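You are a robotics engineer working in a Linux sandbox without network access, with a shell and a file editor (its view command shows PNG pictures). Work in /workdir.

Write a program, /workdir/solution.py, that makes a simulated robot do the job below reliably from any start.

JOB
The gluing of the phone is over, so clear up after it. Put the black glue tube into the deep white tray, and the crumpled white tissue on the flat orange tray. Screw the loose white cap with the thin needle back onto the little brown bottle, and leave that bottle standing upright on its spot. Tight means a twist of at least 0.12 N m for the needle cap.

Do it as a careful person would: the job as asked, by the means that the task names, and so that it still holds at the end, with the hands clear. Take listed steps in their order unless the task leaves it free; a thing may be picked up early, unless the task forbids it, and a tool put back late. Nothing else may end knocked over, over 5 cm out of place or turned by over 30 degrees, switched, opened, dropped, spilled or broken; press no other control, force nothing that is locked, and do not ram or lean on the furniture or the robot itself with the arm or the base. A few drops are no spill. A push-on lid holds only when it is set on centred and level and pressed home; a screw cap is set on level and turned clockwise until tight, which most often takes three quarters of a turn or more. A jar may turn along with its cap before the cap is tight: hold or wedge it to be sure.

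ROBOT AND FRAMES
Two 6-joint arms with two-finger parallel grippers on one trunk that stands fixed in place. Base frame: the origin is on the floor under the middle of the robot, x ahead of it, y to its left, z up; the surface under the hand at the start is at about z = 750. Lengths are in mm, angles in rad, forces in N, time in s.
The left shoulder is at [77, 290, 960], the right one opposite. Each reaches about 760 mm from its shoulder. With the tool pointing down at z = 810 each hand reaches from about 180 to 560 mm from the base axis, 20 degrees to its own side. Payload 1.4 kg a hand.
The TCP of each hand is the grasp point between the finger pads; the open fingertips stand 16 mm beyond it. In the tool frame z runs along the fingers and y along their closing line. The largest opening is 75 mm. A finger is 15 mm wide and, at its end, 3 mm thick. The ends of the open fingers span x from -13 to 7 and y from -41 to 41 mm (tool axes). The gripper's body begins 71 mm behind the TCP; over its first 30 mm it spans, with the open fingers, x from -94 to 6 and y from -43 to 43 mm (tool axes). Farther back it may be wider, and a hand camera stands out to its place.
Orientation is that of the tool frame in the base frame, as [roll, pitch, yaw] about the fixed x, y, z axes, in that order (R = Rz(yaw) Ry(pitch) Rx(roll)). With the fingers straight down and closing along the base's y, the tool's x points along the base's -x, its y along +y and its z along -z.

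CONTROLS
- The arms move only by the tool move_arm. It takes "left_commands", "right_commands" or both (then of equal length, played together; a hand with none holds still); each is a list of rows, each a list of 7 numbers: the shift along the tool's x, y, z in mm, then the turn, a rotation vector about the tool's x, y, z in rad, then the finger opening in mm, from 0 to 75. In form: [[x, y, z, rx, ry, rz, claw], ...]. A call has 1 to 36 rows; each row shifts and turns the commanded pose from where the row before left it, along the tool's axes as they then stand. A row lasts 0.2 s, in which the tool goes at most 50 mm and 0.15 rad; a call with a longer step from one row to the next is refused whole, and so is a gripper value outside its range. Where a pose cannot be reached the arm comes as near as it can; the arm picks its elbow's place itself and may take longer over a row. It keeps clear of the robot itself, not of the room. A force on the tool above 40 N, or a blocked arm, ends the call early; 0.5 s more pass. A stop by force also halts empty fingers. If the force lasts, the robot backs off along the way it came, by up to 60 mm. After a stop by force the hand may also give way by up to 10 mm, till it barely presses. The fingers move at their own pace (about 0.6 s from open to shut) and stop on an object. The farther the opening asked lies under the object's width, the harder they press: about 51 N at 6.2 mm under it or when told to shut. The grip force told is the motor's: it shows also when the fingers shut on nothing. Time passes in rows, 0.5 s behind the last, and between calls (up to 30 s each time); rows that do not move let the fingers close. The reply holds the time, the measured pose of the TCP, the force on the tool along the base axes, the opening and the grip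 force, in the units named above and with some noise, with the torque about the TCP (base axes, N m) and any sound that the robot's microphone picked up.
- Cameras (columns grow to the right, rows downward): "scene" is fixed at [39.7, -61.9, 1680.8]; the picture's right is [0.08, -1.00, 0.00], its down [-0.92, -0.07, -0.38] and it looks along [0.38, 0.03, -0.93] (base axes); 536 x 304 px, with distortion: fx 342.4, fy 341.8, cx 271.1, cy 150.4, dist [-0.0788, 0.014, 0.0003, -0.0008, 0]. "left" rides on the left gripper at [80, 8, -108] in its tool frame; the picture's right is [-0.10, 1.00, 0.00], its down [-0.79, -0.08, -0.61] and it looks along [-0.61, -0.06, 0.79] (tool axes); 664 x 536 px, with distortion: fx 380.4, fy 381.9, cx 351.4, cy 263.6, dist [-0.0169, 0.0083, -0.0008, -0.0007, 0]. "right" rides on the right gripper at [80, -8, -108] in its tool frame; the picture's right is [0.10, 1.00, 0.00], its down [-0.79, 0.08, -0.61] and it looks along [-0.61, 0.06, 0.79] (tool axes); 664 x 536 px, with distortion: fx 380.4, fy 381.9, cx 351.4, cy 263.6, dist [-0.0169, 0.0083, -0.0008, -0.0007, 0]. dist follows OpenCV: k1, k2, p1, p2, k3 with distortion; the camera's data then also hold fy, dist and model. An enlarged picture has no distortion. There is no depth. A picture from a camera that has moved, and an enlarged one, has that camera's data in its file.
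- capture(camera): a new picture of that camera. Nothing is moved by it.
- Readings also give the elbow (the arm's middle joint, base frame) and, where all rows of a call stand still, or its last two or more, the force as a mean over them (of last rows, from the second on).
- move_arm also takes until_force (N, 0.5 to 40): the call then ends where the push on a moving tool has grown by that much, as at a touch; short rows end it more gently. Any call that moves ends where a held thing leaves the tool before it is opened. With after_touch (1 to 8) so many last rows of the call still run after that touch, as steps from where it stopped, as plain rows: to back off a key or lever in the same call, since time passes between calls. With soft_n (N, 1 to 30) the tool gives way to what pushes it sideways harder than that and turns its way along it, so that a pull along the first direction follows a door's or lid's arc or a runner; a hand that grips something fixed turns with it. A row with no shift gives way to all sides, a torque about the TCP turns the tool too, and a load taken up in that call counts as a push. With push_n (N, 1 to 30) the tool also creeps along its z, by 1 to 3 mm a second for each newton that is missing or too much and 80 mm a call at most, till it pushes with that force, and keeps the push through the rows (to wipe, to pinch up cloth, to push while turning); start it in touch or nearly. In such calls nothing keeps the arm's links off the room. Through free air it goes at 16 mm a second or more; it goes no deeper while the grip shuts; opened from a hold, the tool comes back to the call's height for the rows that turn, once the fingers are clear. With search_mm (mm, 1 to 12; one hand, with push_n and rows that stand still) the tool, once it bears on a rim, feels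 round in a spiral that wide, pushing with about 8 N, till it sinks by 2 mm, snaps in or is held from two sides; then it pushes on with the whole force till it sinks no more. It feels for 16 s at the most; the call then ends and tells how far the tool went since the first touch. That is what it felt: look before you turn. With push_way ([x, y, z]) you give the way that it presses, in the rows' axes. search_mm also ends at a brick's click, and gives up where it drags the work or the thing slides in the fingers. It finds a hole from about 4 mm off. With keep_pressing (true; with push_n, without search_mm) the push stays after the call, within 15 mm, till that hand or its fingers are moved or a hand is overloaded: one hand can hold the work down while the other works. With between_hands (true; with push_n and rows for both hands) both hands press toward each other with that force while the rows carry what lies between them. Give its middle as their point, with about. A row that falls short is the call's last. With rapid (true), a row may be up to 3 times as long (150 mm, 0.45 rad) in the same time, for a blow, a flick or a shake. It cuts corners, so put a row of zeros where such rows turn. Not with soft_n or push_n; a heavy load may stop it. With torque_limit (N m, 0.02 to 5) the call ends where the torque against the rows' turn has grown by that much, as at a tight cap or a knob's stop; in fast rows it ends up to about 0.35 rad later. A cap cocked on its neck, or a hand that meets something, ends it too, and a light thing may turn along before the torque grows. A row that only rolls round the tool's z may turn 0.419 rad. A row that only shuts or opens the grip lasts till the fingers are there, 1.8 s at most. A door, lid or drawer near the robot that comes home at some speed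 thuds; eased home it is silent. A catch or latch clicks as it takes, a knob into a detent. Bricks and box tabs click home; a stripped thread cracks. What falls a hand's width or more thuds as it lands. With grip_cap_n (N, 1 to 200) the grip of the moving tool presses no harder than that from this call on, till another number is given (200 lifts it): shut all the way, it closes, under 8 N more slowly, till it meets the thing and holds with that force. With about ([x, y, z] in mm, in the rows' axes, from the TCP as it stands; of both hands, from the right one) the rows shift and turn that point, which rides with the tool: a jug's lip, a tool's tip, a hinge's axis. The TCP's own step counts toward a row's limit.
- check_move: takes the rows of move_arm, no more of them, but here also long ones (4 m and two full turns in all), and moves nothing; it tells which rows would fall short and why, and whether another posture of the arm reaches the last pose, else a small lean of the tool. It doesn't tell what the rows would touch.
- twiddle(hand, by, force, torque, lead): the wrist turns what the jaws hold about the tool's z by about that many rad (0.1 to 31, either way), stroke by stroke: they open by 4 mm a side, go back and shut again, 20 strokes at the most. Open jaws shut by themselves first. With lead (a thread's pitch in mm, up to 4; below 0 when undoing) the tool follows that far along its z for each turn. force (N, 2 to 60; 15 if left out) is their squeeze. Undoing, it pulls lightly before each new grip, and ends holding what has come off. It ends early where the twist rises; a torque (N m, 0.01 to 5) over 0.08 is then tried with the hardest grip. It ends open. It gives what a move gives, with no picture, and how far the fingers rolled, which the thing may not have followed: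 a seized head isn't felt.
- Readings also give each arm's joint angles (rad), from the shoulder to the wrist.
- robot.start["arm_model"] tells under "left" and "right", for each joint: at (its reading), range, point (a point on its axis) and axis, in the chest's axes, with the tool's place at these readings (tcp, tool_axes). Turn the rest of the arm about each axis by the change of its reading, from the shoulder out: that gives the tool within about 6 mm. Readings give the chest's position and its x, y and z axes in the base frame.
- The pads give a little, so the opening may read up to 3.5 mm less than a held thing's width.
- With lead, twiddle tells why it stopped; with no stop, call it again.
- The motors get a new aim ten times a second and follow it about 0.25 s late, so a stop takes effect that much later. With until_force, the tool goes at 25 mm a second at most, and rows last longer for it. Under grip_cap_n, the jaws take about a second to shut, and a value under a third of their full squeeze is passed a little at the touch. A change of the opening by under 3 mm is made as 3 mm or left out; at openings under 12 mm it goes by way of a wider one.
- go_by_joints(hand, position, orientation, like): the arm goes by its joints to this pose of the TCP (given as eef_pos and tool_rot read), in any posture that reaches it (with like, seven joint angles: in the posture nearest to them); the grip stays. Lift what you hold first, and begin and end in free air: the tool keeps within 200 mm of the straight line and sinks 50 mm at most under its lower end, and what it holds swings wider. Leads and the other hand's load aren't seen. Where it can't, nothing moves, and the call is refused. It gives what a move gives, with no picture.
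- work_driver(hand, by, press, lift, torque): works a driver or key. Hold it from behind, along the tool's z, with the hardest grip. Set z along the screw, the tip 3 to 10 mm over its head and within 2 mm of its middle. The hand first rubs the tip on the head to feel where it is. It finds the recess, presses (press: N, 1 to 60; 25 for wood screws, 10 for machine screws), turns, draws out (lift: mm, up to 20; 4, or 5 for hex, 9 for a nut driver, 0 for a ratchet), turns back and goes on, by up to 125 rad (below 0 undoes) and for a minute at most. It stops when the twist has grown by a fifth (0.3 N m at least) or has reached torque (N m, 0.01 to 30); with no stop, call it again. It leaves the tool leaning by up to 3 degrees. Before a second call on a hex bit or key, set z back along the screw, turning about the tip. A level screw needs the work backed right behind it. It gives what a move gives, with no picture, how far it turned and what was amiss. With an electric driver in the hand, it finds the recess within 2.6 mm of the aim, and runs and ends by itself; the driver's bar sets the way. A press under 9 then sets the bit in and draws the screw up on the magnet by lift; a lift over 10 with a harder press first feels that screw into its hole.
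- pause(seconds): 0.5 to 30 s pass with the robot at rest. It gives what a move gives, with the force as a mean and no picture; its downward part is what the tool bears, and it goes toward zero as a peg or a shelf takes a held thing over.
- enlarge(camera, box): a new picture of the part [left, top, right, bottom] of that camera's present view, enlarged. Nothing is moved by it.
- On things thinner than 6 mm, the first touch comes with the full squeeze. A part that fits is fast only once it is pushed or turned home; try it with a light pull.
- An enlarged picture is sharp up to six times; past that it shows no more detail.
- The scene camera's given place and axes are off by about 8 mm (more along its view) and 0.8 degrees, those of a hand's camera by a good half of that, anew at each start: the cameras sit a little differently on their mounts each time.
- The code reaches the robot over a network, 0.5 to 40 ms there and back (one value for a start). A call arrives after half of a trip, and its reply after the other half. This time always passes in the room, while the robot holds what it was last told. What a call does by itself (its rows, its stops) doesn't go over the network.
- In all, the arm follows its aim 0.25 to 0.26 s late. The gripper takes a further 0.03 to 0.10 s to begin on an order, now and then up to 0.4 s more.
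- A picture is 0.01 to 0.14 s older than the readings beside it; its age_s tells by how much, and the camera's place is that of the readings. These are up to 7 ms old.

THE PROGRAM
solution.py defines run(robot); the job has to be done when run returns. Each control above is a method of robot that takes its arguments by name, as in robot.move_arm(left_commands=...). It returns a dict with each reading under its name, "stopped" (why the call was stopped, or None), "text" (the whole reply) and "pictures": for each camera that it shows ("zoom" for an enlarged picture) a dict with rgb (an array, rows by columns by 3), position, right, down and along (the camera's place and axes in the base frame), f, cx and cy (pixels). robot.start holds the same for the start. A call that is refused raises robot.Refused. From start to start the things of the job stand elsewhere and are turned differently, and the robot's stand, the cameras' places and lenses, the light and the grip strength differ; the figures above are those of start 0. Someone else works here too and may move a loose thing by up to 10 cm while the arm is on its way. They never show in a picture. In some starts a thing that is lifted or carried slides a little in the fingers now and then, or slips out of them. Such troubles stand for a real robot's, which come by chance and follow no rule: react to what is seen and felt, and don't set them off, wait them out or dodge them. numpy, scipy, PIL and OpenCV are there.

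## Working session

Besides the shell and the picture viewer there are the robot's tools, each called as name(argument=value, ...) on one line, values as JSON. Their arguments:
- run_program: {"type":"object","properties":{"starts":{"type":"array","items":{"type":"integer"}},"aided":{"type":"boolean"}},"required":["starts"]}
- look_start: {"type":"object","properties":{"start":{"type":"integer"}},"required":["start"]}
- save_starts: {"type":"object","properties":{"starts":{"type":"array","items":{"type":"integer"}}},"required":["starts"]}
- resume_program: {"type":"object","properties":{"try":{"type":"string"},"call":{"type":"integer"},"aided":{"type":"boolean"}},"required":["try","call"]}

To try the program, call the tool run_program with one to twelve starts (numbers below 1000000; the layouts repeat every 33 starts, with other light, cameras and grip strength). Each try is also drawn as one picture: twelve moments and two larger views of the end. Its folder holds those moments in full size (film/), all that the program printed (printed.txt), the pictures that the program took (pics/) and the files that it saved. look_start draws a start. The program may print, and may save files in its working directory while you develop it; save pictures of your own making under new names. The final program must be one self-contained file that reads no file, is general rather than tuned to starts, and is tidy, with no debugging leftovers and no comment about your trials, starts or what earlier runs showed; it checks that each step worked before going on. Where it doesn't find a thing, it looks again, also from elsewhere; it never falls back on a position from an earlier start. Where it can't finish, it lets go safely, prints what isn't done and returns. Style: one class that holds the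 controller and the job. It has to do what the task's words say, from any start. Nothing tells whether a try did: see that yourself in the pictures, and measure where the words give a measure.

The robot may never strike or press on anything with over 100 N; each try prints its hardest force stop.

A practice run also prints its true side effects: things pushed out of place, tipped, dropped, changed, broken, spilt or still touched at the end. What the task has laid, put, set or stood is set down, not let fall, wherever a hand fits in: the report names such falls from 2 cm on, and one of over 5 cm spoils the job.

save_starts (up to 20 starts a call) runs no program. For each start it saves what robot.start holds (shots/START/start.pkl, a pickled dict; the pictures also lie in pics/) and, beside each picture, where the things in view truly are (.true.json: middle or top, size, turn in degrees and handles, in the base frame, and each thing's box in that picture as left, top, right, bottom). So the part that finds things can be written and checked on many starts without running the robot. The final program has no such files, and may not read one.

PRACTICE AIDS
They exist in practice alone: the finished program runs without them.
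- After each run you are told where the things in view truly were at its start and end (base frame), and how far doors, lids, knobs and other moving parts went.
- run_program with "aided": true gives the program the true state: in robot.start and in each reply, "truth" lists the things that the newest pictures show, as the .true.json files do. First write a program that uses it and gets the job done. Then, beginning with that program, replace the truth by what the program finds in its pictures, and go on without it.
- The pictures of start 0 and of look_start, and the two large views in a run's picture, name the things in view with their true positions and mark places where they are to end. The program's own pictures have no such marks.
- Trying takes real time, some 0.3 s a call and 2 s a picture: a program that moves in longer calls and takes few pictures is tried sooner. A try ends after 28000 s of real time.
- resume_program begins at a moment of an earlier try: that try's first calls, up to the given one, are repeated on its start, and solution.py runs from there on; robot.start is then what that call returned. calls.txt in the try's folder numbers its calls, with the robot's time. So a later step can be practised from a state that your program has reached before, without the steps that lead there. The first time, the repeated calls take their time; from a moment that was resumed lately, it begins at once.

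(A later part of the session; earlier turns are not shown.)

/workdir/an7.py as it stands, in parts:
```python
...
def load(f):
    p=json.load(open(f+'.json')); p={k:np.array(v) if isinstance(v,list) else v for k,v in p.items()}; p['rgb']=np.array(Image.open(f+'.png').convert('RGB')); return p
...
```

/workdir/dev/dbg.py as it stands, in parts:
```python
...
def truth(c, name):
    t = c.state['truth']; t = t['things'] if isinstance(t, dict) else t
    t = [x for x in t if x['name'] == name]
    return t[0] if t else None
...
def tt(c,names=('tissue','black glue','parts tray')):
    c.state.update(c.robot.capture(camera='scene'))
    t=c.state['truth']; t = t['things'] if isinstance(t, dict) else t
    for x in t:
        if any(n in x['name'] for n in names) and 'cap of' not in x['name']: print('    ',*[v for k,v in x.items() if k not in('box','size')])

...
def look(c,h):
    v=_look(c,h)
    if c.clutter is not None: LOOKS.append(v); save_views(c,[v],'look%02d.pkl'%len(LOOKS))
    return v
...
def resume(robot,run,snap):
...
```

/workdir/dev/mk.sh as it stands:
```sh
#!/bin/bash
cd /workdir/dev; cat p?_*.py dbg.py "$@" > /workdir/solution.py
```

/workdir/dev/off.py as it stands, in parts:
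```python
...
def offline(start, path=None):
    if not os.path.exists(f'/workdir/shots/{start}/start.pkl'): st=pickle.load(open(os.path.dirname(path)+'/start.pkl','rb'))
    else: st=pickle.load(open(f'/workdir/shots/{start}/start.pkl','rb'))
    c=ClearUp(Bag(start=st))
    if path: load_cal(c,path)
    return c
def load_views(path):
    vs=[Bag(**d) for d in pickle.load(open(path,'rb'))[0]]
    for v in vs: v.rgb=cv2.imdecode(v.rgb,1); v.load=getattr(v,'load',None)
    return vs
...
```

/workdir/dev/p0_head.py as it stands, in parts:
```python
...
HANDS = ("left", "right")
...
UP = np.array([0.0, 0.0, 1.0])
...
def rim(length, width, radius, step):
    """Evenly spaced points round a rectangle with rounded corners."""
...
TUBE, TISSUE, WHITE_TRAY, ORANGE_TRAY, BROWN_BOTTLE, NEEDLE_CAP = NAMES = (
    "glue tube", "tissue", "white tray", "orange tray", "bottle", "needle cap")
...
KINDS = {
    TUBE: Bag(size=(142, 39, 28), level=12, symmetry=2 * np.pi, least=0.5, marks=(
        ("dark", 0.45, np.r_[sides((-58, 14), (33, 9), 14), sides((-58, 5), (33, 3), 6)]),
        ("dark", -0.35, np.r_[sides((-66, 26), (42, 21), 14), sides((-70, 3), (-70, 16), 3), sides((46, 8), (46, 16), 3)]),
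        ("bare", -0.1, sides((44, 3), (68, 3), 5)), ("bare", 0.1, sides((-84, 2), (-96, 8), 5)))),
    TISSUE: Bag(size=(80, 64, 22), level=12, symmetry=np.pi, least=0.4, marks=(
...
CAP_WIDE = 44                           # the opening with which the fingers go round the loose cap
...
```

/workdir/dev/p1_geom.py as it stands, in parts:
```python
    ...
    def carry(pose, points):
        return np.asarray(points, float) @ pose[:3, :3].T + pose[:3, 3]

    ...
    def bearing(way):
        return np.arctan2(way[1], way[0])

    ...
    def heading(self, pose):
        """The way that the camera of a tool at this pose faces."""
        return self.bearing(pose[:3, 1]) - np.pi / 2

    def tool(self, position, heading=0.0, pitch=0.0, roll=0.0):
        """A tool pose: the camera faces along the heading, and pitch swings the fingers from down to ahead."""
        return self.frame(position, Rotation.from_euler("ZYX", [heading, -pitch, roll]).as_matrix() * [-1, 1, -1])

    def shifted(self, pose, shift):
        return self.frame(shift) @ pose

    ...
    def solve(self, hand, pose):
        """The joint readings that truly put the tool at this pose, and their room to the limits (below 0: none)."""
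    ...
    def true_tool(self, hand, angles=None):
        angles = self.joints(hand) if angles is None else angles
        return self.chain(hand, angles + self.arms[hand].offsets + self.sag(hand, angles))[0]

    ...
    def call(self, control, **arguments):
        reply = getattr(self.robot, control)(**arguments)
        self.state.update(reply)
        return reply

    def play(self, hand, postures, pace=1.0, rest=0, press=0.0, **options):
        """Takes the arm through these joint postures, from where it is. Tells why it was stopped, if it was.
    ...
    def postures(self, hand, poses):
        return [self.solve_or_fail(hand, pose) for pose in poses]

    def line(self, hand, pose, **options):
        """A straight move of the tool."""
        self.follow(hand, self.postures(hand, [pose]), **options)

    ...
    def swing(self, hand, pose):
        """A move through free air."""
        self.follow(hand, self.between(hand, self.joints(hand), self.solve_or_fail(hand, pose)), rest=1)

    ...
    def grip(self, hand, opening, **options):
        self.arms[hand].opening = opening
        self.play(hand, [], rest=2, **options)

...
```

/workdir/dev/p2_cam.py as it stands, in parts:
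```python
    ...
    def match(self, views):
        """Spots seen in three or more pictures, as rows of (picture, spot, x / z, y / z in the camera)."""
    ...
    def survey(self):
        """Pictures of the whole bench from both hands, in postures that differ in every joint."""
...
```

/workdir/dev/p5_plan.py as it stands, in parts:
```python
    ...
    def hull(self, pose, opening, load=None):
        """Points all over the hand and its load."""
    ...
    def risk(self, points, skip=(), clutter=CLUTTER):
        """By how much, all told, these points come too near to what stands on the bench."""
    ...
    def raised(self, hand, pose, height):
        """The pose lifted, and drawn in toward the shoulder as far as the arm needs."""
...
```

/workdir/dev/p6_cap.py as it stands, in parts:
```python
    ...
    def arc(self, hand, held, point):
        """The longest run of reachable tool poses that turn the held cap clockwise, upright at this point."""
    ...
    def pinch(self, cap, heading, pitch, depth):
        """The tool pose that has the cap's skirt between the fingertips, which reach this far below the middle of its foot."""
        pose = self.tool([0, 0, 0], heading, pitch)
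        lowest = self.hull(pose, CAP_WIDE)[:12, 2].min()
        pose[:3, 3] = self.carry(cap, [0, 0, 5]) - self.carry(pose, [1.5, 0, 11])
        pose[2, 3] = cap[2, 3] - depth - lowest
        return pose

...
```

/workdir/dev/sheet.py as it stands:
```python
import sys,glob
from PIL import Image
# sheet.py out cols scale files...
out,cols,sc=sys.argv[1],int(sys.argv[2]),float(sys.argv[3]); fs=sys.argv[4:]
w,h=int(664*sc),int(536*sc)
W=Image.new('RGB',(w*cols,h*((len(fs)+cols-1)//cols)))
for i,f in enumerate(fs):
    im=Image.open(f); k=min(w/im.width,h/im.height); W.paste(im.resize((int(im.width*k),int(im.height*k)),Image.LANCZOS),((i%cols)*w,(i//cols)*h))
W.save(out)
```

View /workdir/s.png

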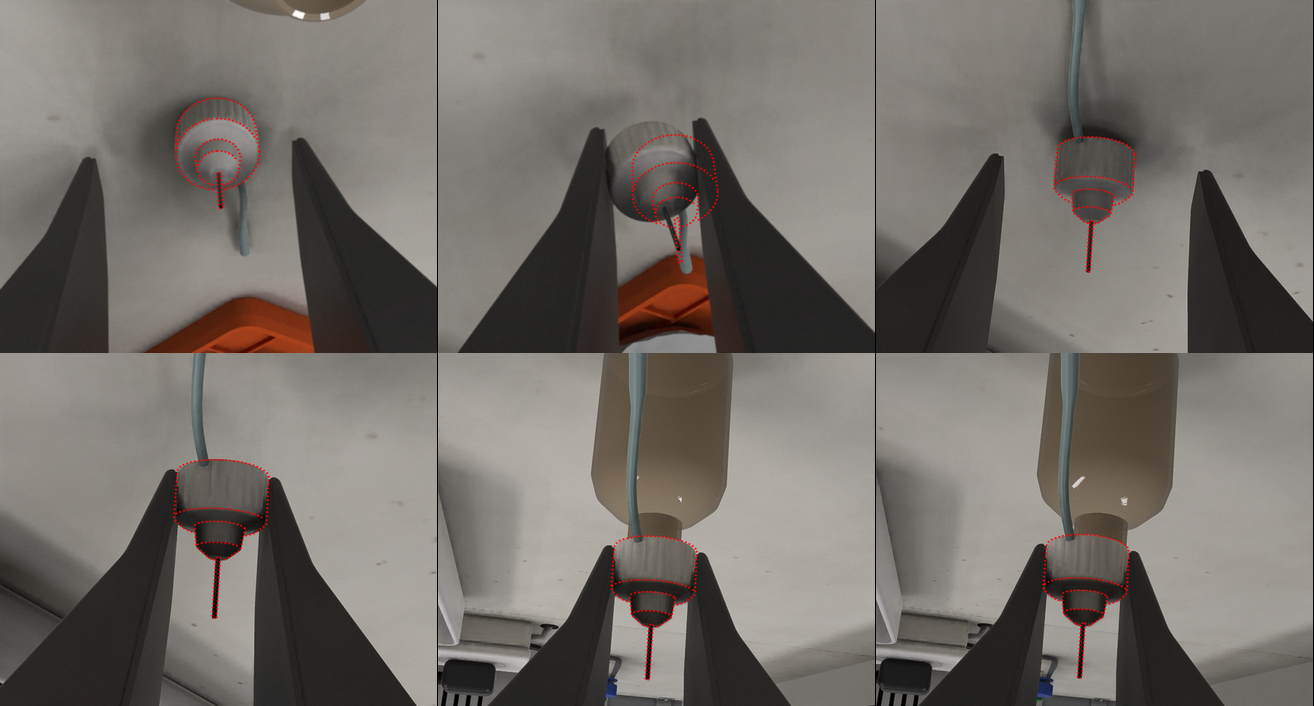

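```bash
cd /workdir; cat > an27.py <<'EOF'
exec(open('/workdir/dev/off.py').read())
import re
run=sys.argv[1]; c=offline(int(run.split('start')[1]),f'runs/{run}/survey.pkl')
last=None; out=[]
for l in open(f'runs/{run}/printed.txt'):
    m=re.match(r'\S+ (\d+) bottle',l)
    if m: last=int(m[1])
    m=re.match(r'(\S+) over \[(.*)\] (\S+)',l)
    if m:
        d=np.array(m[2].split(),float); v=load_views(f'runs/{run}/f{last:03d}.pkl')[0]; h=c.heading(v.tool)
        if d[2]<4: out.append('%s h%.0f f%.1f s%.1f z%.1f'%(m[1],np.degrees(h),d[0]*np.cos(h)+d[1]*np.sin(h),-d[0]*np.sin(h)+d[1]*np.cos(h),d[2]))
print(' | '.join(out))
EOF
python an27.py 033_start2; python an27.py 033_start1; python an27.py 033_start3; grep -E "pick|held" runs/033_start1/printed.txt | head -8
cat > an28.py <<'EOF'
exec(open('/workdir/dev/off.py').read())
run=sys.argv[1]; c=offline(int(run.split('start')[1]),f'runs/{run}/survey.pkl')
_,_,c.bench,c.things,_=pickle.load(open(f'runs/{run}/f001.pkl','rb')); c.clutter=pickle.load(open(f'runs/{run}/clutter.pkl','rb'))
cap,neck=c.things[NEEDLE_CAP],c.things[BROWN_BOTTLE][:3,3]+49*UP
for hand, flip, pitch in product(HANDS, (0, np.pi), np.radians(np.arange(-18, 40, 10))):
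    pose = c.pinch(cap, c.bearing(cap[:3, 2]) + flip, pitch, -0.5); tilt = np.arccos(-pose[:3, 2] @ cap[:3, 2])
    if tilt<.8: print(hand,round(flip),np.degrees(pitch).round(),'tilt',np.degrees(tilt).round(),'room %.2f'%c.solve(hand,pose)[1],'risk %.0f'%c.risk(c.hull(pose,CAP_WIDE),[NEEDLE_CAP]),'run',len(c.arc(hand,np.linalg.inv(pose)@cap,neck)))
im=(255-c.clutter.taken*120).astype(np.uint8); im=np.dstack([im]*3)
for n,p in c.things.items():
    k=KINDS[n]; cv2.polylines(im,[np.int32((c.carry(p,np.c_[rim(*k.size[:2],3,8),rim(*k.size[:2],3,8)[:,0]*0])[:,:2]-c.clutter.corner)/c.clutter.step)],True,(0,0,255))
cv2.imwrite('s.png',im.transpose(1,0,2)[::-1,::-1])
EOF
python an28.py 033_start2
```

```text
230.9 h-259 f0.4 s0.6 z3.2 | 232.2 h-260 f-0.1 s0.5 z0.4 | 236.4 h-260 f0.3 s-0.3 z1.6 | 237.9 h-260 f0.3 s-2.6 z0.3 | 243.2 h-260 f-0.1 s0.5 z1.1 | 244.4 h-260 f0.2 s0.8 z0.3 | 249.7 h-260 f0.7 s-0.3 z1.7 | 251.0 h-260 f-0.4 s0.4 z0.3 | 273.6 h-260 f0.5 s-0.3 z2.0 | 275.2 h-260 f-0.5 s-2.1 z0.4 | 280.4 h-260 f0.2 s-0.4 z1.2 | 282.0 h-260 f0.8 s-3.1 z0.5 | 287.1 h-260 f-0.6 s-0.9 z2.8 | 291.1 h-260 f1.6 s0.2 z2.4 | 296.1 h-260 f-1.5 s-1.9 z2.6 | 298.4 h-260 f0.4 s-0.1 z3.2 | 312.1 h-260 f0.5 s-0.1 z3.2 | 313.4 h-260 f-0.2 s-1.1 z0.4 | 317.6 h-260 f0.7 s-0.5 z1.6 | 319.2 h-260 f-0.4 s-1.7 z0.3 | 324.5 h-260 f0.4 s0.4 z1.7 | 325.8 h-260 f-0.3 s0.9 z0.4 | 331.0 h-260 f0.2 s-1.2 z1.9 | 332.2 h-260 f0.9 s0.2 z2.1 | 349.9 h-260 f0.9 s0.7 z2.6 | 351.0 h-260 f0.6 s-0.3 z3.3 | 352.6 h-260 f-0.2 s-2.2 z0.4 | 355.8 h-260 f-0.3 s0.3 z1.6 | 357.4 h-260 f-0.1 s-2.8 z0.3 | 362.5 h-260 f-3.0 s-0.3 z2.0 | 367.6 h-260 f0.9 s-1.4 z3.8 | 389.9 h-260 f0.3 s-0.4 z3.7 | 391.2 h-260 f-0.4 s-0.7 z0.4 | 396.3 h-260 f-0.9 s-0.3 z1.4 | 397.9 h-260 f-0.0 s-2.6 z0.3 | 402.2 h-260 f-0.1 s-1.1 z1.9 | 407.1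 h-260 f-0.7 s-1.5 z2.2 | 412.4 h-260 f0.2 s1.0 z3.0 | 413.6 h-260 f-0.6 s-0.3 z3.0 | 427.2 h-260 f-0.4 s0.2 z2.6 | 428.6 h-260 f0.0 s-1.3 z0.2 | 433.9 h-260 f-0.6 s-0.3 z3.0 | 435.2 h-260 f-1.6 s-0.0 z-2.7 | 440.7 h-260 f-7.9 s-0.7 z-1.5
215.1 h-220 f0.1 s0.1 z2.0 | 216.5 h-220 f-0.4 s-1.0 z-0.4 | 222.1 h-220 f-0.4 s-1.0 z0.9 | 227.6 h-220 f-0.1 s-0.2 z2.8 | 229.1 h-220 f-0.0 s0.1 z-3.1
334.2 h-240 f-0.6 s0.9 z2.6 | 338.2 h-240 f-0.2 s0.2 z2.0 | 339.8 h-240 f0.1 s0.1 z-2.9
58.5 pick left (319,116,18|h-33 p0 r0)
114.4 pick left (264,243,18|h34 p0 r0)
177.7 pick right (358,-44,20|h51 p-13 r0)
201.4 5 held [-0.09  0.04 -1.   -0.18  0.1  15.78] 0.87 1.76
207.1 6 held [-0.09  0.04 -0.99 -0.31  0.07 16.1 ] 0.87 1.73
210.6 8 held [-0.09  0.04 -0.99 -0.23  0.06 16.  ] 0.82 1.93
212.0 10 held [-0.09  0.04 -0.99 -0.14  0.08 15.85] 0.87 1.89
215.1 12 held [-0.09  0.04 -1.   -0.14  0.11 15.83] 0.85 1.94
left 0 -8.0 tilt 10.0 room 0.31 risk 196 run 0
left 0 2.0 tilt 20.0 room 0.25 risk 173 run 0
left 0 12.0 tilt 30.0 room 0.18 risk 169 run 3
left 0 22.0 tilt 40.0 room 0.10 risk 0 run 10
left 3 -18.0 tilt 36.0 room -1.00 risk 74 run 1
left 3 -8.0 tilt 26.0 room 0.10 risk 140 run 0
left 3 2.0 tilt 16.0 room 0.34 risk 169 run 0
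left 3 12.0 tilt 6.0 room 0.49 risk 87 run 0
left 3 22.0 tilt 4.0 room 0.60 risk 87 run 0
left 3 32.0 tilt 14.0 room 0.67 risk 87 run 0
right 0 -8.0 tilt 10.0 room 0.66 risk 196 run 24
right 0 2.0 tilt 20.0 room 0.92 risk 173 run 22
right 0 12.0 tilt 30.0 room 1.05 risk 169 run 20
right 0 22.0 tilt 40.0 room 0.85 risk 0 run 20
right 3 -18.0 tilt 36.0 room -0.64 risk 74 run 8
right 3 -8.0 tilt 26.0 room -0.67 risk 140 run 26
right 3 2.0 tilt 16.0 room -0.70 risk 169 run 26
right 3 12.0 tilt 6.0 room -0.74 risk 87 run 24
right 3 22.0 tilt 4.0 room -0.78 risk 87 run 24
right 3 32.0 tilt 14.0 room -0.83 risk 87 run 22/workdir/an28.py:6: RuntimeWarning: invalid value encountered in arccos
  pose = c.pinch(cap, c.bearing(cap[:3, 2]) + flip, pitch, -0.5); tilt = np.arccos(-pose[:3, 2] @ cap[:3, 2])
```

View /workdir/s.png

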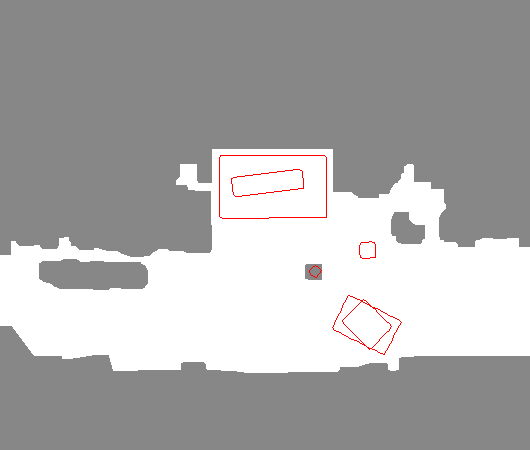

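```bash
cd /workdir; awk '$2>122 && $2<151' runs/033_start2/calls.txt | tr '\n' ';'; python - <<'EOF'
exec(open('/workdir/dev/off.py').read())
run='033_start2'; c=offline(2,f'runs/{run}/survey.pkl')
for f in sorted(glob.glob(f'runs/{run}/look*.pkl')):
    v=load_views(f)[0]; print(f[-10:],v.hand,v.tool[:3,3].round(),np.degrees(v.angles).round())
EOF
python an23.py 033_start2 7 8 9
```

```text
69 123.4 s move_arm;70 123.4 s capture;71 123.6 s capture;72 129.4 s move_arm;73 129.4 s capture;74 130.9 s move_arm;75 130.9 s capture;76 132.3 s move_arm;77 133.1 s move_arm;78 133.8 s move_arm;79 134.6 s move_arm;80 135.3 s move_arm;81 136.0 s move_arm;82 136.8 s move_arm;83 137.5 s move_arm;84 138.2 s go_by_joints;85 139.0 s go_by_joints;86 139.9 s move_arm;87 141.0 s move_arm;88 142.0 s move_arm;89 146.3 s move_arm;90 150.3 s move_arm;91 150.3 s capture;look01.pkl right [315.  67. 883.] [ 61.  42.  68.  68.  89. -85.]
look02.pkl right [309.  62. 800.] [ 61.  45.  81.  52.  89. -90.]
look03.pkl right [477.  26. 853.] [ 34.  63.  36.  79.  89. 115.]
look04.pkl right [510. -16. 810.] [ 28.  66.  39.  73.  89. 110.]
look05.pkl right [527.  -5. 886.] [ 28.  68.  19.  84.  89. 109.]
look06.pkl right [527.  -5. 886.] [ 28.  68.  19.  84.  89. 109.]
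look07.pkl right [235. 162. 890.] [68. 64. 25. 83. 92. 32.]
look08.pkl right [240. 160. 881.] [68. 62. 31. 78. 94. 31.]
look09.pkl left [257. 189. 881.] [ 20.  -1. 128.  52.  90.  56.]
look10.pkl left [254. 192. 818.] [ 19.   7. 137.  35.  90.  56.]
look11.pkl left [ 188. -108.  893.] [ 67.  32.  83.  64.  90. 116.]
look12.pkl left [203. -98. 811.] [ 65.  37.  95.  47.  90. 115.]
look13.pkl left [ 237. -193.  881.] [ 66.  60.  35.  82.  90. 112.]
look14.pkl left [ 237. -193.  881.] [ 66.  60.  35.  82.  90. 112.]
look15.pkl right [ 383. -192.  876.] [  7.  18. 109.  52.  51. -94.]
look16.pkl right [ 362. -132.  908.] [28. 26. 87. 64. 89.  8.]
look17.pkl right [ 400. -246.  907.] [ 10.  27.  87.  65.  89. -10.]
look18.pkl right [ 288. -286.  905.] [  6.   2. 119.  57.  89. -14.]
look19.pkl right [ 253. -169.  909.] [ 32.   2. 118.  57.  89.  12.]
look20.pkl left [231. 250. 971.] [ 11. -15. 118.  73.  91.  26.]
look21.pkl left [401. 311. 973.] [  4.   1. 106.  46. 102.  -1.]
look22.pkl left [400. 330. 944.] [ -5.  21.  85.  75.  76. -71.]
look23.pkl left [441. 152. 982.] [16. 12. 94. 43. 75. -8.]
look24.pkl left [391.  88. 943.] [ 34.  36.  64.  87. 109.  88.]
look25.pkl left [402. -20. 949.] [40. 39. 58. 66. 89. 34.]
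look26.pkl left [270.  -0. 959.] [56. 34. 65. 83. 98. 21.]
look27.pkl left [302. 119. 931.] [ 33.   1. 113.  53.  71. -60.]
look28.pkl left [351. 171. 979.] [ 32. -14. 122.  34. 115.  30.]
look29.pkl right [ 231. -251.  971.] [ 11. -15. 119.  72.  90.  25.]
look30.pkl right [ 403. -310.  973.] [  4.   1. 106.  45. 101.  -2.]
look31.pkl right [ 401. -329.  944.] [ -5.  21.  86.  74.  75. -72.]
look32.pkl right [ 439. -149.  984.] [17. 11. 94. 42. 74. -8.]
look33.pkl right [392. -90. 945.] [ 34.  36.  63.  87. 108.  86.]
look34.pkl right [401.  22. 953.] [40. 39. 57. 66. 88. 33.]
look35.pkl right [270.  -1. 959.] [56. 33. 66. 82. 97. 20.]
look36.pkl right [ 302. -120.  934.] [ 33.   1. 112.  53.  70. -61.]
look37.pkl right [ 349. -170.  980.] [ 33. -14. 123.  34. 114.  29.]
look38.pkl right [ 341. -103.  875.] [ 43.  20. 105.  53.  89. -79.]
```

View /workdir/s.png

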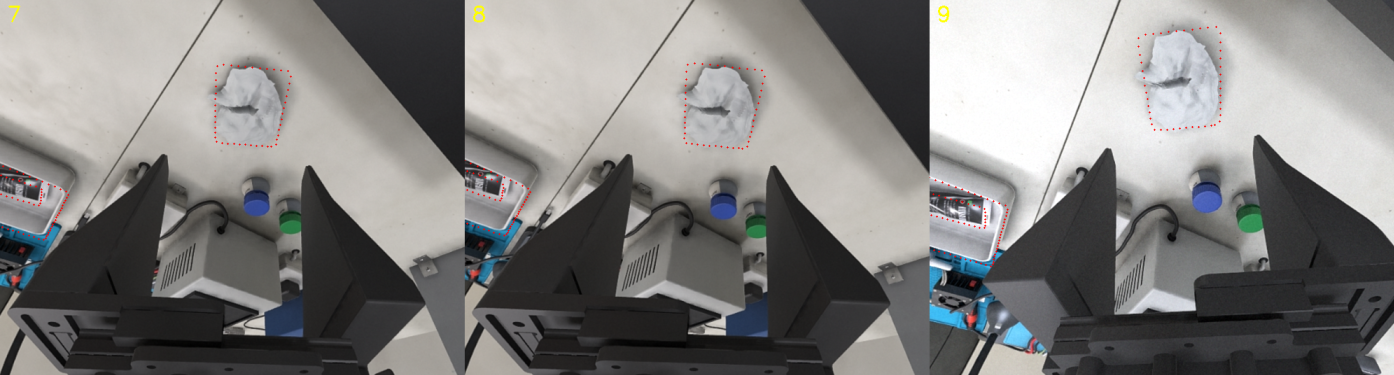

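```bash
cd /workdir; cat > dev/r2.py <<'EOF'
def run(robot):
    print(robot.start['text'][-400:])
    c=resume(robot,'033_start2','look08'); h='right'
    def chk(): print(robot.check_move(right_commands=[[0,0,40,0,0,0,75],[0,0,40,0,0,0,75],[-15,15,20,0,0,0,75]])['text'])
    chk()
    c.swing('left',c.tool([200,430,980],.7,.15)); chk()
EOF
dev/mk.sh r2.py
```

```text
(no output)
```

resume_program(try="033_start2", call=74, aided=true)

```text
start 2: the program ran to its end; ended at 133 s after 3 calls; force stops 0; side effects: none; picture: runs/039_start2/film.png
truly, at the start (base frame, mm): black glue tube middle [321.0, 66.0, 760.0], turned -154.0 degrees; white tray top [521.0, -17.0, 753.0], turned 90.0 degrees; crumpled tissue middle [262.0, 190.0, 758.0]; silicone parts tray middle [246.0, -201.0, 755.0], turned -117.0 degrees; needle bottle middle [398.0, -204.0, 774.0], turned -90.0 degrees; lid middle [340.0, 390.0, 782.0], turned 90.0 degrees; lid middle [538.0, -223.0, 860.0], turned -90.0 degrees; lid middle [340.0, 330.0, 782.0], turned 90.0 degrees; tip cleaner jar middle [340.0, 390.0, 767.0], turned 90.0 degrees; solder mask jar middle [340.0, 330.0, 767.0], turned 90.0 degrees; needle cap middle [345.0, -113.0, 763.0], turned 93.0 degrees; lid middle [340.0, 270.0, 782.0], turned 90.0 degrees; lid middle [552.0, -164.0, 831.0], turned -90.0 degrees; alcohol pad tin middle [455.0, -305.0, 757.0], turned 90.0 degrees; alcohol bottle middle [538.0, -223.0, 806.0], turned -90.0 degrees; solder station plug middle [470.0, 455.0, 783.0], turned 90.0 degrees
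truly, at the end (base frame, mm): black glue tube middle [524.0, 1.0, 764.0], turned -26.0 degrees; white tray top [521.0, -17.0, 753.0], turned 90.0 degrees; crumpled tissue middle [262.0, 190.0, 758.0]; silicone parts tray middle [246.0, -201.0, 755.0], turned -117.0 degrees; needle bottle middle [398.0, -204.0, 774.0], turned -90.0 degrees; lid middle [340.0, 270.0, 782.0], turned 90.0 degrees; solder paste jar middle [340.0, 270.0, 767.0], turned 90.0 degrees; lid middle [340.0, 330.0, 782.0], turned 90.0 degrees; solder mask jar middle [340.0, 330.0, 767.0], turned 90.0 degrees; power supply plug middle [455.0, 175.0, 783.0], turned 90.0 degrees; lid middle [340.0, 390.0, 782.0], turned 90.0 degrees; tip cleaner jar middle [340.0, 390.0, 767.0], turned 90.0 degrees; power supply mains cord middle [481.0, 220.0, 763.0]; bench power supply middle [487.0, 318.0, 803.0], turned 90.0 degrees; needle cap middle [345.0, -113.0, 763.0], turned 93.0 degrees; solder station plug middle [470.0, 455.0, 783.0], turned 90.0 degrees
truly, parts that move: focus knob turns from -150 (shut) to 150 (open) degrees: -0.8 at the start, -0.8 to -0.8 on the way, -0.8 at the end; fan rotor turns from 0 (shut) to 360 (open) degrees: 0 at the start, 0 to 0 on the way, 0 at the end
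ight_joint angles: [1.182, 1.077, 0.0, 0.543, 1.363, 1.637, 0.534]
right_elbow: [155.8, -66.9, 1085.0]
right hand out of reach, approached as far as the arm can: row 4 (row 4: the arm would meet the other arm; short by 23.0 mm and 0.0 rad)
right joints allow a turn about the tool's z of: [1.571, 0.0]
chest position: [-0.0, 0.0, 959.9]
chest axes: [[1.0, 0.0, 0.0], [0.0, 1.0, 0.0], [0.0, 0.0, 1.0]]
right hand would fall short: row 1, 2, 3 (row 1: the arm would meet the other arm; short by 38.0 mm and 0.0 rad; no clear posture reaches the last pose from here; it does with the tool turned by [0.209, 0.157, 0.052] rad about the base axes)
right hand would fall short: row 3 (row 3: the arm can't take that pose from this posture; short by 8.0 mm and 0.0 rad; no clear posture reaches the last pose from here; it does with the tool turned by [0.209, 0.157, 0.052] rad about the base axes)
```

```bash
cd /workdir; python - <<'EOF'
import pickle,numpy as np
L=pickle.load(open('/workdir/layouts.pkl','rb'))
seen={}
for s in range(33):
    for n,x in L[s].items():
        p=x.get('centre') or x.get('top'); sz=x.get('size')
        if p and sz and p[2]+sz[2]/2>845: seen.setdefault(n,set()).add((round(p[0],-1),round(p[1],-1),round(p[2]+sz[2]/2),tuple(np.round(sz).astype(int).tolist())))
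for n,v in seen.items(): print(n,sorted(v)[:7])
EOF
python dev/sheet.py s.png 2 1.2 shots/0/pics/000_scene.png shots/3/pics/000_scene.png shots/2/pics/000_scene.png shots/9/pics/000_scene.png
```

```text
Traceback (most recent call last):
  File "<stdin>", line 7, in <module>
IndexError: list index out of range
```

View /workdir/s.png

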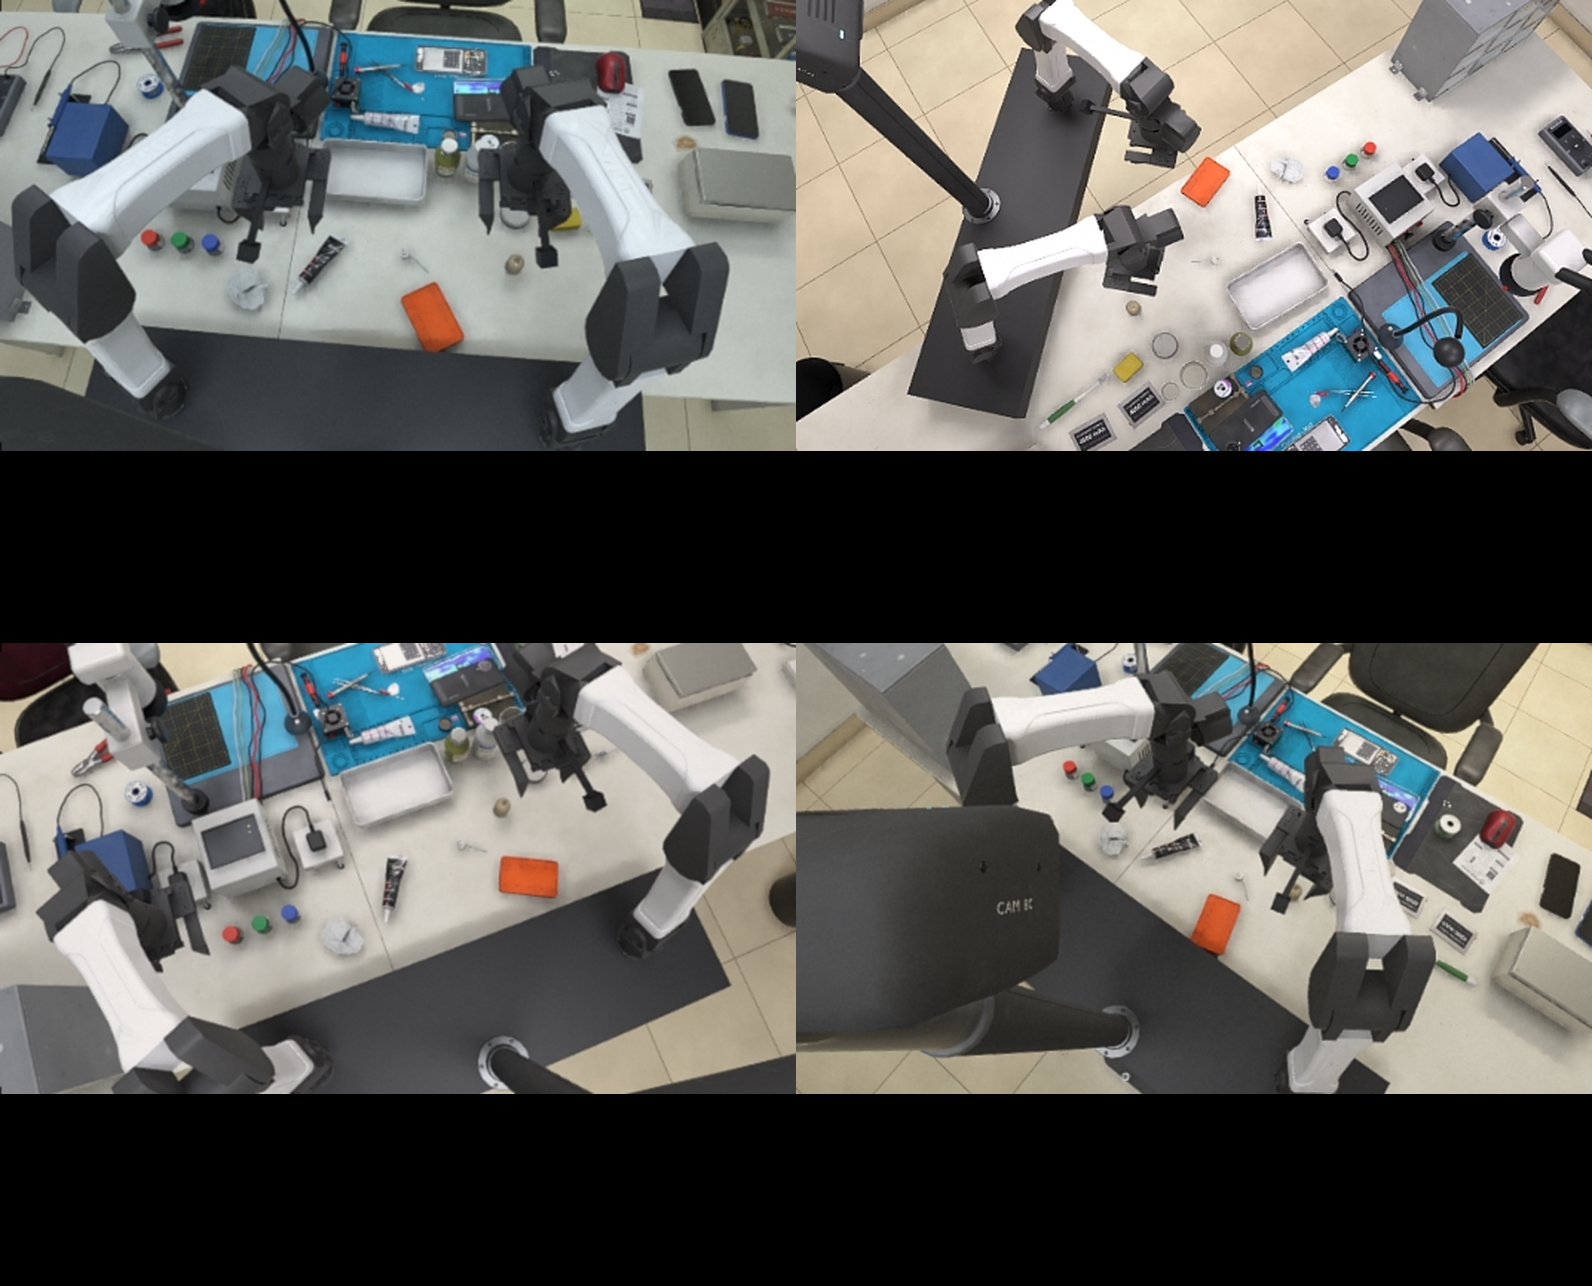

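```bash
cd /workdir; python - <<'EOF'
import pickle,numpy as np
L=pickle.load(open('/workdir/layouts.pkl','rb'))
seen={}
for s in range(33):
    for n,x in L[s].items():
        p=x.get('centre') or x.get('top'); sz=x.get('size')
        if p and sz and len(sz)==3 and p[2]+sz[2]/2>850: seen.setdefault(n,set()).add((round(p[0],-1),round(p[1],-1),round(p[2]+sz[2]/2),tuple(np.round(sz).astype(int).tolist()),x.get('yaw')))
for n,v in seen.items(): print(n,sorted(v,key=str)[:6])
print(sorted(set(n for s in range(33) for n in L[s])))
S=np.array([[*pickle.load(open(f'/workdir/shots/{s}/start.pkl','rb'))[h+'_eef_pos']] for s in range(33) for h in ('left','right')]).reshape(33,2,3)
print(S.min(0),S.max(0))
EOF
```

```text
alcohol bottle [(540.0, -120.0, 862, (52, 52, 113), -90.0), (540.0, -170.0, 862, (52, 52, 113), -90.0), (540.0, -220.0, 862, (52, 52, 113), -135.0), (540.0, -220.0, 862, (52, 52, 113), -90.0), (590.0, -170.0, 862, (52, 52, 113), -90.0)]
bench power supply [(490.0, 370.0, 856, (130, 145, 106), 90.0), (490.0, 420.0, 856, (130, 145, 106), 90.0)]
lid [(540.0, -120.0, 866, (28, 28, 13), -90.0), (540.0, -170.0, 866, (28, 28, 13), -90.0)]
['alcohol bottle', 'alcohol pad tin', 'bench power supply', 'big plastic cup', 'black glue tube', 'cap of the black glue tube', 'cleaning sponge', 'crumpled tissue', 'flux bottle', 'lid', 'needle bottle', 'needle cap', 'power supply mains cord', 'power supply plug', 'silicone parts tray', 'small plastic cup', 'solder mask jar', 'solder paste jar', 'solder station plug', 'spare battery', 'test lead end', 'tip cleaner jar', 'toothbrush', 'white tray']
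[[ 249.    63.7  969.8]
 [ 254.  -233.7  972. ]] [[ 330.3  477.4 1021.1]
 [ 365.2  -57.8 1029.5]]
```

```bash
cd /workdir; awk '$2>229 && $2<242' runs/033_start3/calls.txt | tr '\n' ';'; grep -n -i "tissue" dev/e1*.py dev/e[2-9].py | head -20; cat > dev/r2.py <<'EOF'
def run(robot):
    c=resume(robot,'033_start3','look23'); h='left'; c.arms[h].lead=np.zeros(6); c.arms[h].opening=75
    home=c.true_tool(h); tt(c,('tissue',))
    for k,op in enumerate((26,26,20,14,8,0)):
        c.grip(h,op,grip_cap_n=28); s=c.state; a=(s[h+'_opening'],s[h+'_gripper_force'])
        st=c.play(h,c.postures(h,[c.raised(h,home,25)]),pace=.3,rest=1); s=c.state
        print(op,a,(s[h+'_opening'],s[h+'_gripper_force']),st); tt(c,('tissue',))
        cv2.imwrite(f't{k}.png',c.look(h).rgb[...,::-1])
        c.line(h,c.shifted(home,2*UP),pace=.3,rest=1)
        for o in (40,55,75): c.grip(h,o)
        tt(c,('tissue',))
EOF
dev/mk.sh r2.py
```

```text
128 229.1 s move_arm;129 231.1 s move_arm;130 231.8 s go_by_joints;131 232.8 s move_arm;132 235.8 s move_arm;133 237.1 s move_arm;134 237.9 s go_by_joints;135 239.0 s move_arm;136 240.1 s move_arm;137 241.3 s move_arm;dev/e14.py:3:    for name,pos,hd in (('tissue',[252,240],0),('tube',[316,108],-64)):
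dev/e14.py:8:            v=c.look(h); out.append(v); z=c.zoom(h,np.array([*pos,753]),130); cv2.imwrite(f'{name}{k}.png',z.rgb[...,::-1]); tr(c,('tissue','tube'))
dev/e14.py:16:        if any(n in x['name'] for n in ('tissue','tube','white tray')): print(x)
dev/e16.py:1:def tt(c,names=('tissue','black glue','parts tray')):
dev/e16.py:13:    print(c.line(h,at(p,18,39),pace=.2)); c.settle(h,at(p,18,39),1); say(c,h,'down'); pic('a1',[*p,755]); tt(c,('tissue',))
dev/e16.py:16:    pic('a2',[*p,755]); tt(c,('tissue',))
dev/e16.py:17:    c.line(h,at(p,80,39),pace=.4); say(c,h,'up'); pic('a3',c.carry(c.true_tool(h),[0,0,10])); tt(c,('tissue',))
dev/e17.py:17:    c.play(h,[],rest=8,push_n=3); say(c,h,'down'); pic('a1',[*p,755]); tt(c,('tissue',))
dev/e17.py:21:    pic('a2',[*p,755]); tt(c,('tissue',))
dev/e17.py:22:    c.line(h,at(p,80,39),pace=.4); say(c,h,'up'); pic('a3',c.carry(c.true_tool(h),[0,0,10])); tt(c,('tissue',))
dev/e17.py:23:    c.swing(h,at([250,60],90,30)); tt(c,('tissue','parts'))
dev/e17.py:25:    c.swing(h,at(q,80,30)); say(c,h,'over');  tt(c,('tissue','parts')); q=truth(c,'silicone parts tray')['centre']; pic('a4',c.carry(c.true_tool(h),[0,0,30]),200)
dev/e17.py:26:    c.line(h,at(q,50,30),pace=.4); c.line(h,at(q,31,30),pace=.2); c.settle(h,at(q,31,30),1.5); say(c,h,'put'); tt(c,('tissue',))
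dev/e17.py:27:    c.grip(h,75); say(c,h,'open'); pic('a5',c.carry(c.true_tool(h),[0,0,10])); c.line(h,at(q,100,30),pace=.4); pic('a6',[*q[:2],755]); tt(c,('tissue','parts'))
```

resume_program(try="033_start3", call=131, aided=true)

```text
start 3: the program ran to its end; ended at 311 s after 55 calls; force stops 0; side effects: tissue is still touched; picture: runs/040_start3/film.png
truly, at the start (base frame, mm): black glue tube middle [592.0, 137.0, 760.0], turned 161.0 degrees; white tray top [654.0, -38.0, 753.0], turned -139.0 degrees; crumpled tissue middle [638.0, 267.0, 758.0]; silicone parts tray middle [442.0, 196.0, 755.0], turned 65.0 degrees; needle bottle middle [337.0, -150.0, 774.0], turned -89.0 degrees; alcohol pad tin middle [424.0, -219.0, 757.0], turned 45.0 degrees; lid middle [541.0, -220.0, 860.0], turned -135.0 degrees; cleaning sponge middle [353.0, -283.0, 761.0]; needle cap middle [482.0, -6.0, 763.0], turned 48.0 degrees; alcohol bottle middle [541.0, -220.0, 806.0], turned -135.0 degrees; big plastic cup middle [503.0, -275.0, 785.0], turned 45.0 degrees; lid middle [593.0, -188.0, 831.0], turned -135.0 degrees; small plastic cup middle [458.0, -317.0, 770.0], turned 45.0 degrees; flux bottle middle [593.0, -188.0, 791.0], turned -135.0 degrees; spare battery middle [399.0, -357.0, 752.0], turned 49.0 degrees; cap of the black glue tube middle [577.0, 195.0, 766.0], turned 161.0 degrees
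truly, at the end (base frame, mm): black glue tube middle [390.0, 17.0, 760.0], turned 103.0 degrees; white tray top [654.0, -38.0, 753.0], turned -139.0 degrees; crumpled tissue middle [653.0, 237.0, 758.0]; silicone parts tray middle [442.0, 196.0, 755.0], turned 65.0 degrees; needle bottle middle [337.0, -150.0, 774.0], turned -89.0 degrees; lid middle [750.0, 269.0, 782.0], turned 45.0 degrees; solder paste jar middle [750.0, 269.0, 767.0], turned 45.0 degrees; lid middle [792.0, 311.0, 782.0], turned 45.0 degrees; solder mask jar middle [792.0, 311.0, 767.0], turned 45.0 degrees; power supply plug middle [764.0, 120.0, 783.0], turned 45.0 degrees; lid middle [834.0, 353.0, 782.0], turned 45.0 degrees; tip cleaner jar middle [834.0, 353.0, 767.0], turned 45.0 degrees; toothbrush middle [251.0, -378.0, 758.0], turned 49.0 degrees; power supply mains cord middle [814.0, 134.0, 763.0]; cleaning sponge middle [353.0, -283.0, 761.0]; spare battery middle [307.0, -442.0, 752.0], turned 40.0 degrees
     crumpled tissue [638.0, 267.0, 758.0] [[613.0, 289.0, 758.0], [602.0, 258.0, 758.0], [671.0, 243.0, 758.0], [671.0, 289.0, 756.0]] 770.0
26 (25.2, 4.1) (25.2, 2.5) None
     crumpled tissue [637.0, 267.0, 790.0] [[601.0, 271.0, 789.0], [601.0, 252.0, 791.0], [671.0, 256.0, 791.0], [669.0, 290.0, 795.0]] 806.0
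     crumpled tissue [636.0, 272.0, 758.0] [[609.0, 291.0, 758.0], [601.0, 260.0, 758.0], [670.0, 250.0, 758.0], [668.0, 295.0, 756.0]] 770.0
26 (24.8, 2.6) (24.8, 3.1) None
     crumpled tissue [636.0, 267.0, 791.0] [[598.0, 270.0, 791.0], [600.0, 252.0, 794.0], [670.0, 260.0, 792.0], [666.0, 292.0, 792.0]] 807.0
     crumpled tissue [636.0, 269.0, 758.0] [[608.0, 288.0, 758.0], [600.0, 256.0, 758.0], [670.0, 248.0, 758.0], [667.0, 293.0, 756.0]] 770.0
20 (20.2, 4.7) (20.2, 3.1) stopped in row 2 (left hand): the held thing left the tool; the commanded pose is now the measured one
     crumpled tissue [633.0, 267.0, 775.0] [[596.0, 269.0, 777.0], [598.0, 251.0, 776.0], [668.0, 260.0, 774.0], [663.0, 290.0, 774.0]] 790.0
     crumpled tissue [638.0, 269.0, 758.0] [[609.0, 285.0, 758.0], [604.0, 253.0, 758.0], [674.0, 251.0, 758.0], [666.0, 296.0, 756.0]] 770.0
14 (14.4, 8.8) (13.3, 1.5) stopped in row 3 (left hand): the held thing left the tool; the commanded pose is now the measured one
     crumpled tissue [641.0, 264.0, 762.0] [[608.0, 276.0, 765.0], [604.0, 254.0, 761.0], [672.0, 241.0, 761.0], [672.0, 284.0, 767.0]] 777.0
     crumpled tissue [643.0, 268.0, 758.0] [[613.0, 282.0, 758.0], [610.0, 250.0, 758.0], [681.0, 252.0, 758.0], [670.0, 296.0, 756.0]] 770.0
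8 (6.8, 0.2) (6.8, 0.0) None
     crumpled tissue [643.0, 262.0, 758.0] [[610.0, 263.0, 758.0], [620.0, 232.0, 758.0], [683.0, 263.0, 758.0], [656.0, 299.0, 757.0]] 770.0
     crumpled tissue [650.0, 244.0, 758.0] [[616.0, 233.0, 759.0], [631.0, 212.0, 758.0], [690.0, 250.0, 760.0], [657.0, 282.0, 763.0]] 769.0
0 (0.0, 48.0) (0.0, 47.6) None
     crumpled tissue [642.0, 258.0, 770.0] [[607.0, 252.0, 773.0], [649.0, 228.0, 783.0], [682.0, 261.0, 766.0], [649.0, 293.0, 763.0]] 790.0
     crumpled tissue [653.0, 237.0, 758.0] [[650.0, 276.0, 759.0], [622.0, 224.0, 758.0], [645.0, 200.0, 758.0], [690.0, 254.0, 759.0]] 770.0
```

```bash
cd /workdir; cat > dev/r2.py <<'EOF'
def zz(c):
    c.state.update(c.robot.capture(camera='scene')); return truth(c,'crumpled tissue')['centre']
def run(robot):
    c=resume(robot,'033_start3','look23'); h='left'; c.arms[h].lead=np.zeros(6); c.arms[h].opening=75
    home=c.true_tool(h)
    for k,op in enumerate((46,42,38,34,34,30,30)):
        c.grip(h,op,grip_cap_n=28); c.call('pause',seconds=.5); s=c.state; a=(s[h+'_opening'],s[h+'_gripper_force'])
        st=c.play(h,c.postures(h,[c.raised(h,home,25)]),pace=.3,rest=1); s=c.state; b=(s[h+'_opening'],s[h+'_gripper_force'])
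        st2=c.play(h,c.postures(h,[c.raised(h,home,60),c.shifted(c.raised(h,home,60),[-80,0,0]),c.raised(h,home,25)]),rest=1); s=c.state
        print(op,a,b,(s[h+'_opening'],s[h+'_gripper_force']),st and st[:60],st2 and st2[:60],zz(c))
        if k in(2,4): cv2.imwrite(f't{k}.png',c.look(h).rgb[...,::-1])
        c.line(h,c.shifted(home,1*UP),pace=.3,rest=1)
        for o in (55,75): c.grip(h,o)
EOF
dev/mk.sh r2.py
```

```text
(no output)
```

resume_program(try="033_start3", call=131, aided=true)

```text
start 3: the program ran to its end; ended at 312 s after 58 calls; force stops 0; side effects: tissue is still touched; picture: runs/041_start3/film.png
truly, at the start (base frame, mm): black glue tube middle [592.0, 137.0, 760.0], turned 161.0 degrees; white tray top [654.0, -38.0, 753.0], turned -139.0 degrees; crumpled tissue middle [638.0, 267.0, 758.0]; silicone parts tray middle [442.0, 196.0, 755.0], turned 65.0 degrees; needle bottle middle [337.0, -150.0, 774.0], turned -89.0 degrees; alcohol pad tin middle [424.0, -219.0, 757.0], turned 45.0 degrees; lid middle [541.0, -220.0, 860.0], turned -135.0 degrees; cleaning sponge middle [353.0, -283.0, 761.0]; needle cap middle [482.0, -6.0, 763.0], turned 48.0 degrees; alcohol bottle middle [541.0, -220.0, 806.0], turned -135.0 degrees; big plastic cup middle [503.0, -275.0, 785.0], turned 45.0 degrees; lid middle [593.0, -188.0, 831.0], turned -135.0 degrees; small plastic cup middle [458.0, -317.0, 770.0], turned 45.0 degrees; flux bottle middle [593.0, -188.0, 791.0], turned -135.0 degrees; spare battery middle [399.0, -357.0, 752.0], turned 49.0 degrees; cap of the black glue tube middle [577.0, 195.0, 766.0], turned 161.0 degrees
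truly, at the end (base frame, mm): black glue tube middle [390.0, 17.0, 760.0], turned 103.0 degrees; white tray top [654.0, -38.0, 753.0], turned -139.0 degrees; crumpled tissue middle [654.0, 239.0, 760.0]; silicone parts tray middle [442.0, 196.0, 755.0], turned 65.0 degrees; needle bottle middle [337.0, -150.0, 774.0], turned -89.0 degrees; lid middle [750.0, 269.0, 782.0], turned 45.0 degrees; solder paste jar middle [750.0, 269.0, 767.0], turned 45.0 degrees; lid middle [792.0, 311.0, 782.0], turned 45.0 degrees; solder mask jar middle [792.0, 311.0, 767.0], turned 45.0 degrees; power supply plug middle [764.0, 120.0, 783.0], turned 45.0 degrees; lid middle [834.0, 353.0, 782.0], turned 45.0 degrees; tip cleaner jar middle [834.0, 353.0, 767.0], turned 45.0 degrees; toothbrush middle [251.0, -378.0, 758.0], turned 49.0 degrees; power supply mains cord middle [814.0, 134.0, 763.0]; cleaning sponge middle [353.0, -283.0, 761.0]; spare battery middle [307.0, -442.0, 752.0], turned 40.0 degrees
46 (45.4, 1.8) (45.4, 0.6) (45.4, 0.7) None None [630.0, 267.0, 765.0]
42 (41.4, 0.6) (41.4, 0.4) (41.4, 0.6) None None [628.0, 264.0, 767.0]
38 (37.8, 1.0) (37.8, 0.9) (37.8, 1.0) None None [632.0, 265.0, 766.0]
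34 (33.8, 1.6) (33.8, 1.5) (33.8, 1.0) None None [638.0, 264.0, 762.0]
34 (32.8, 1.9) (32.4, 0.9) (32.4, 0.6) None None [642.0, 263.0, 773.0]
30 (28.8, 2.2) (28.4, 1.4) (28.4, 1.4) None None [642.0, 263.0, 771.0]
30 (30.2, 0.2) (30.2, 0.7) (30.2, 0.0) None None [648.0, 257.0, 758.0]
```

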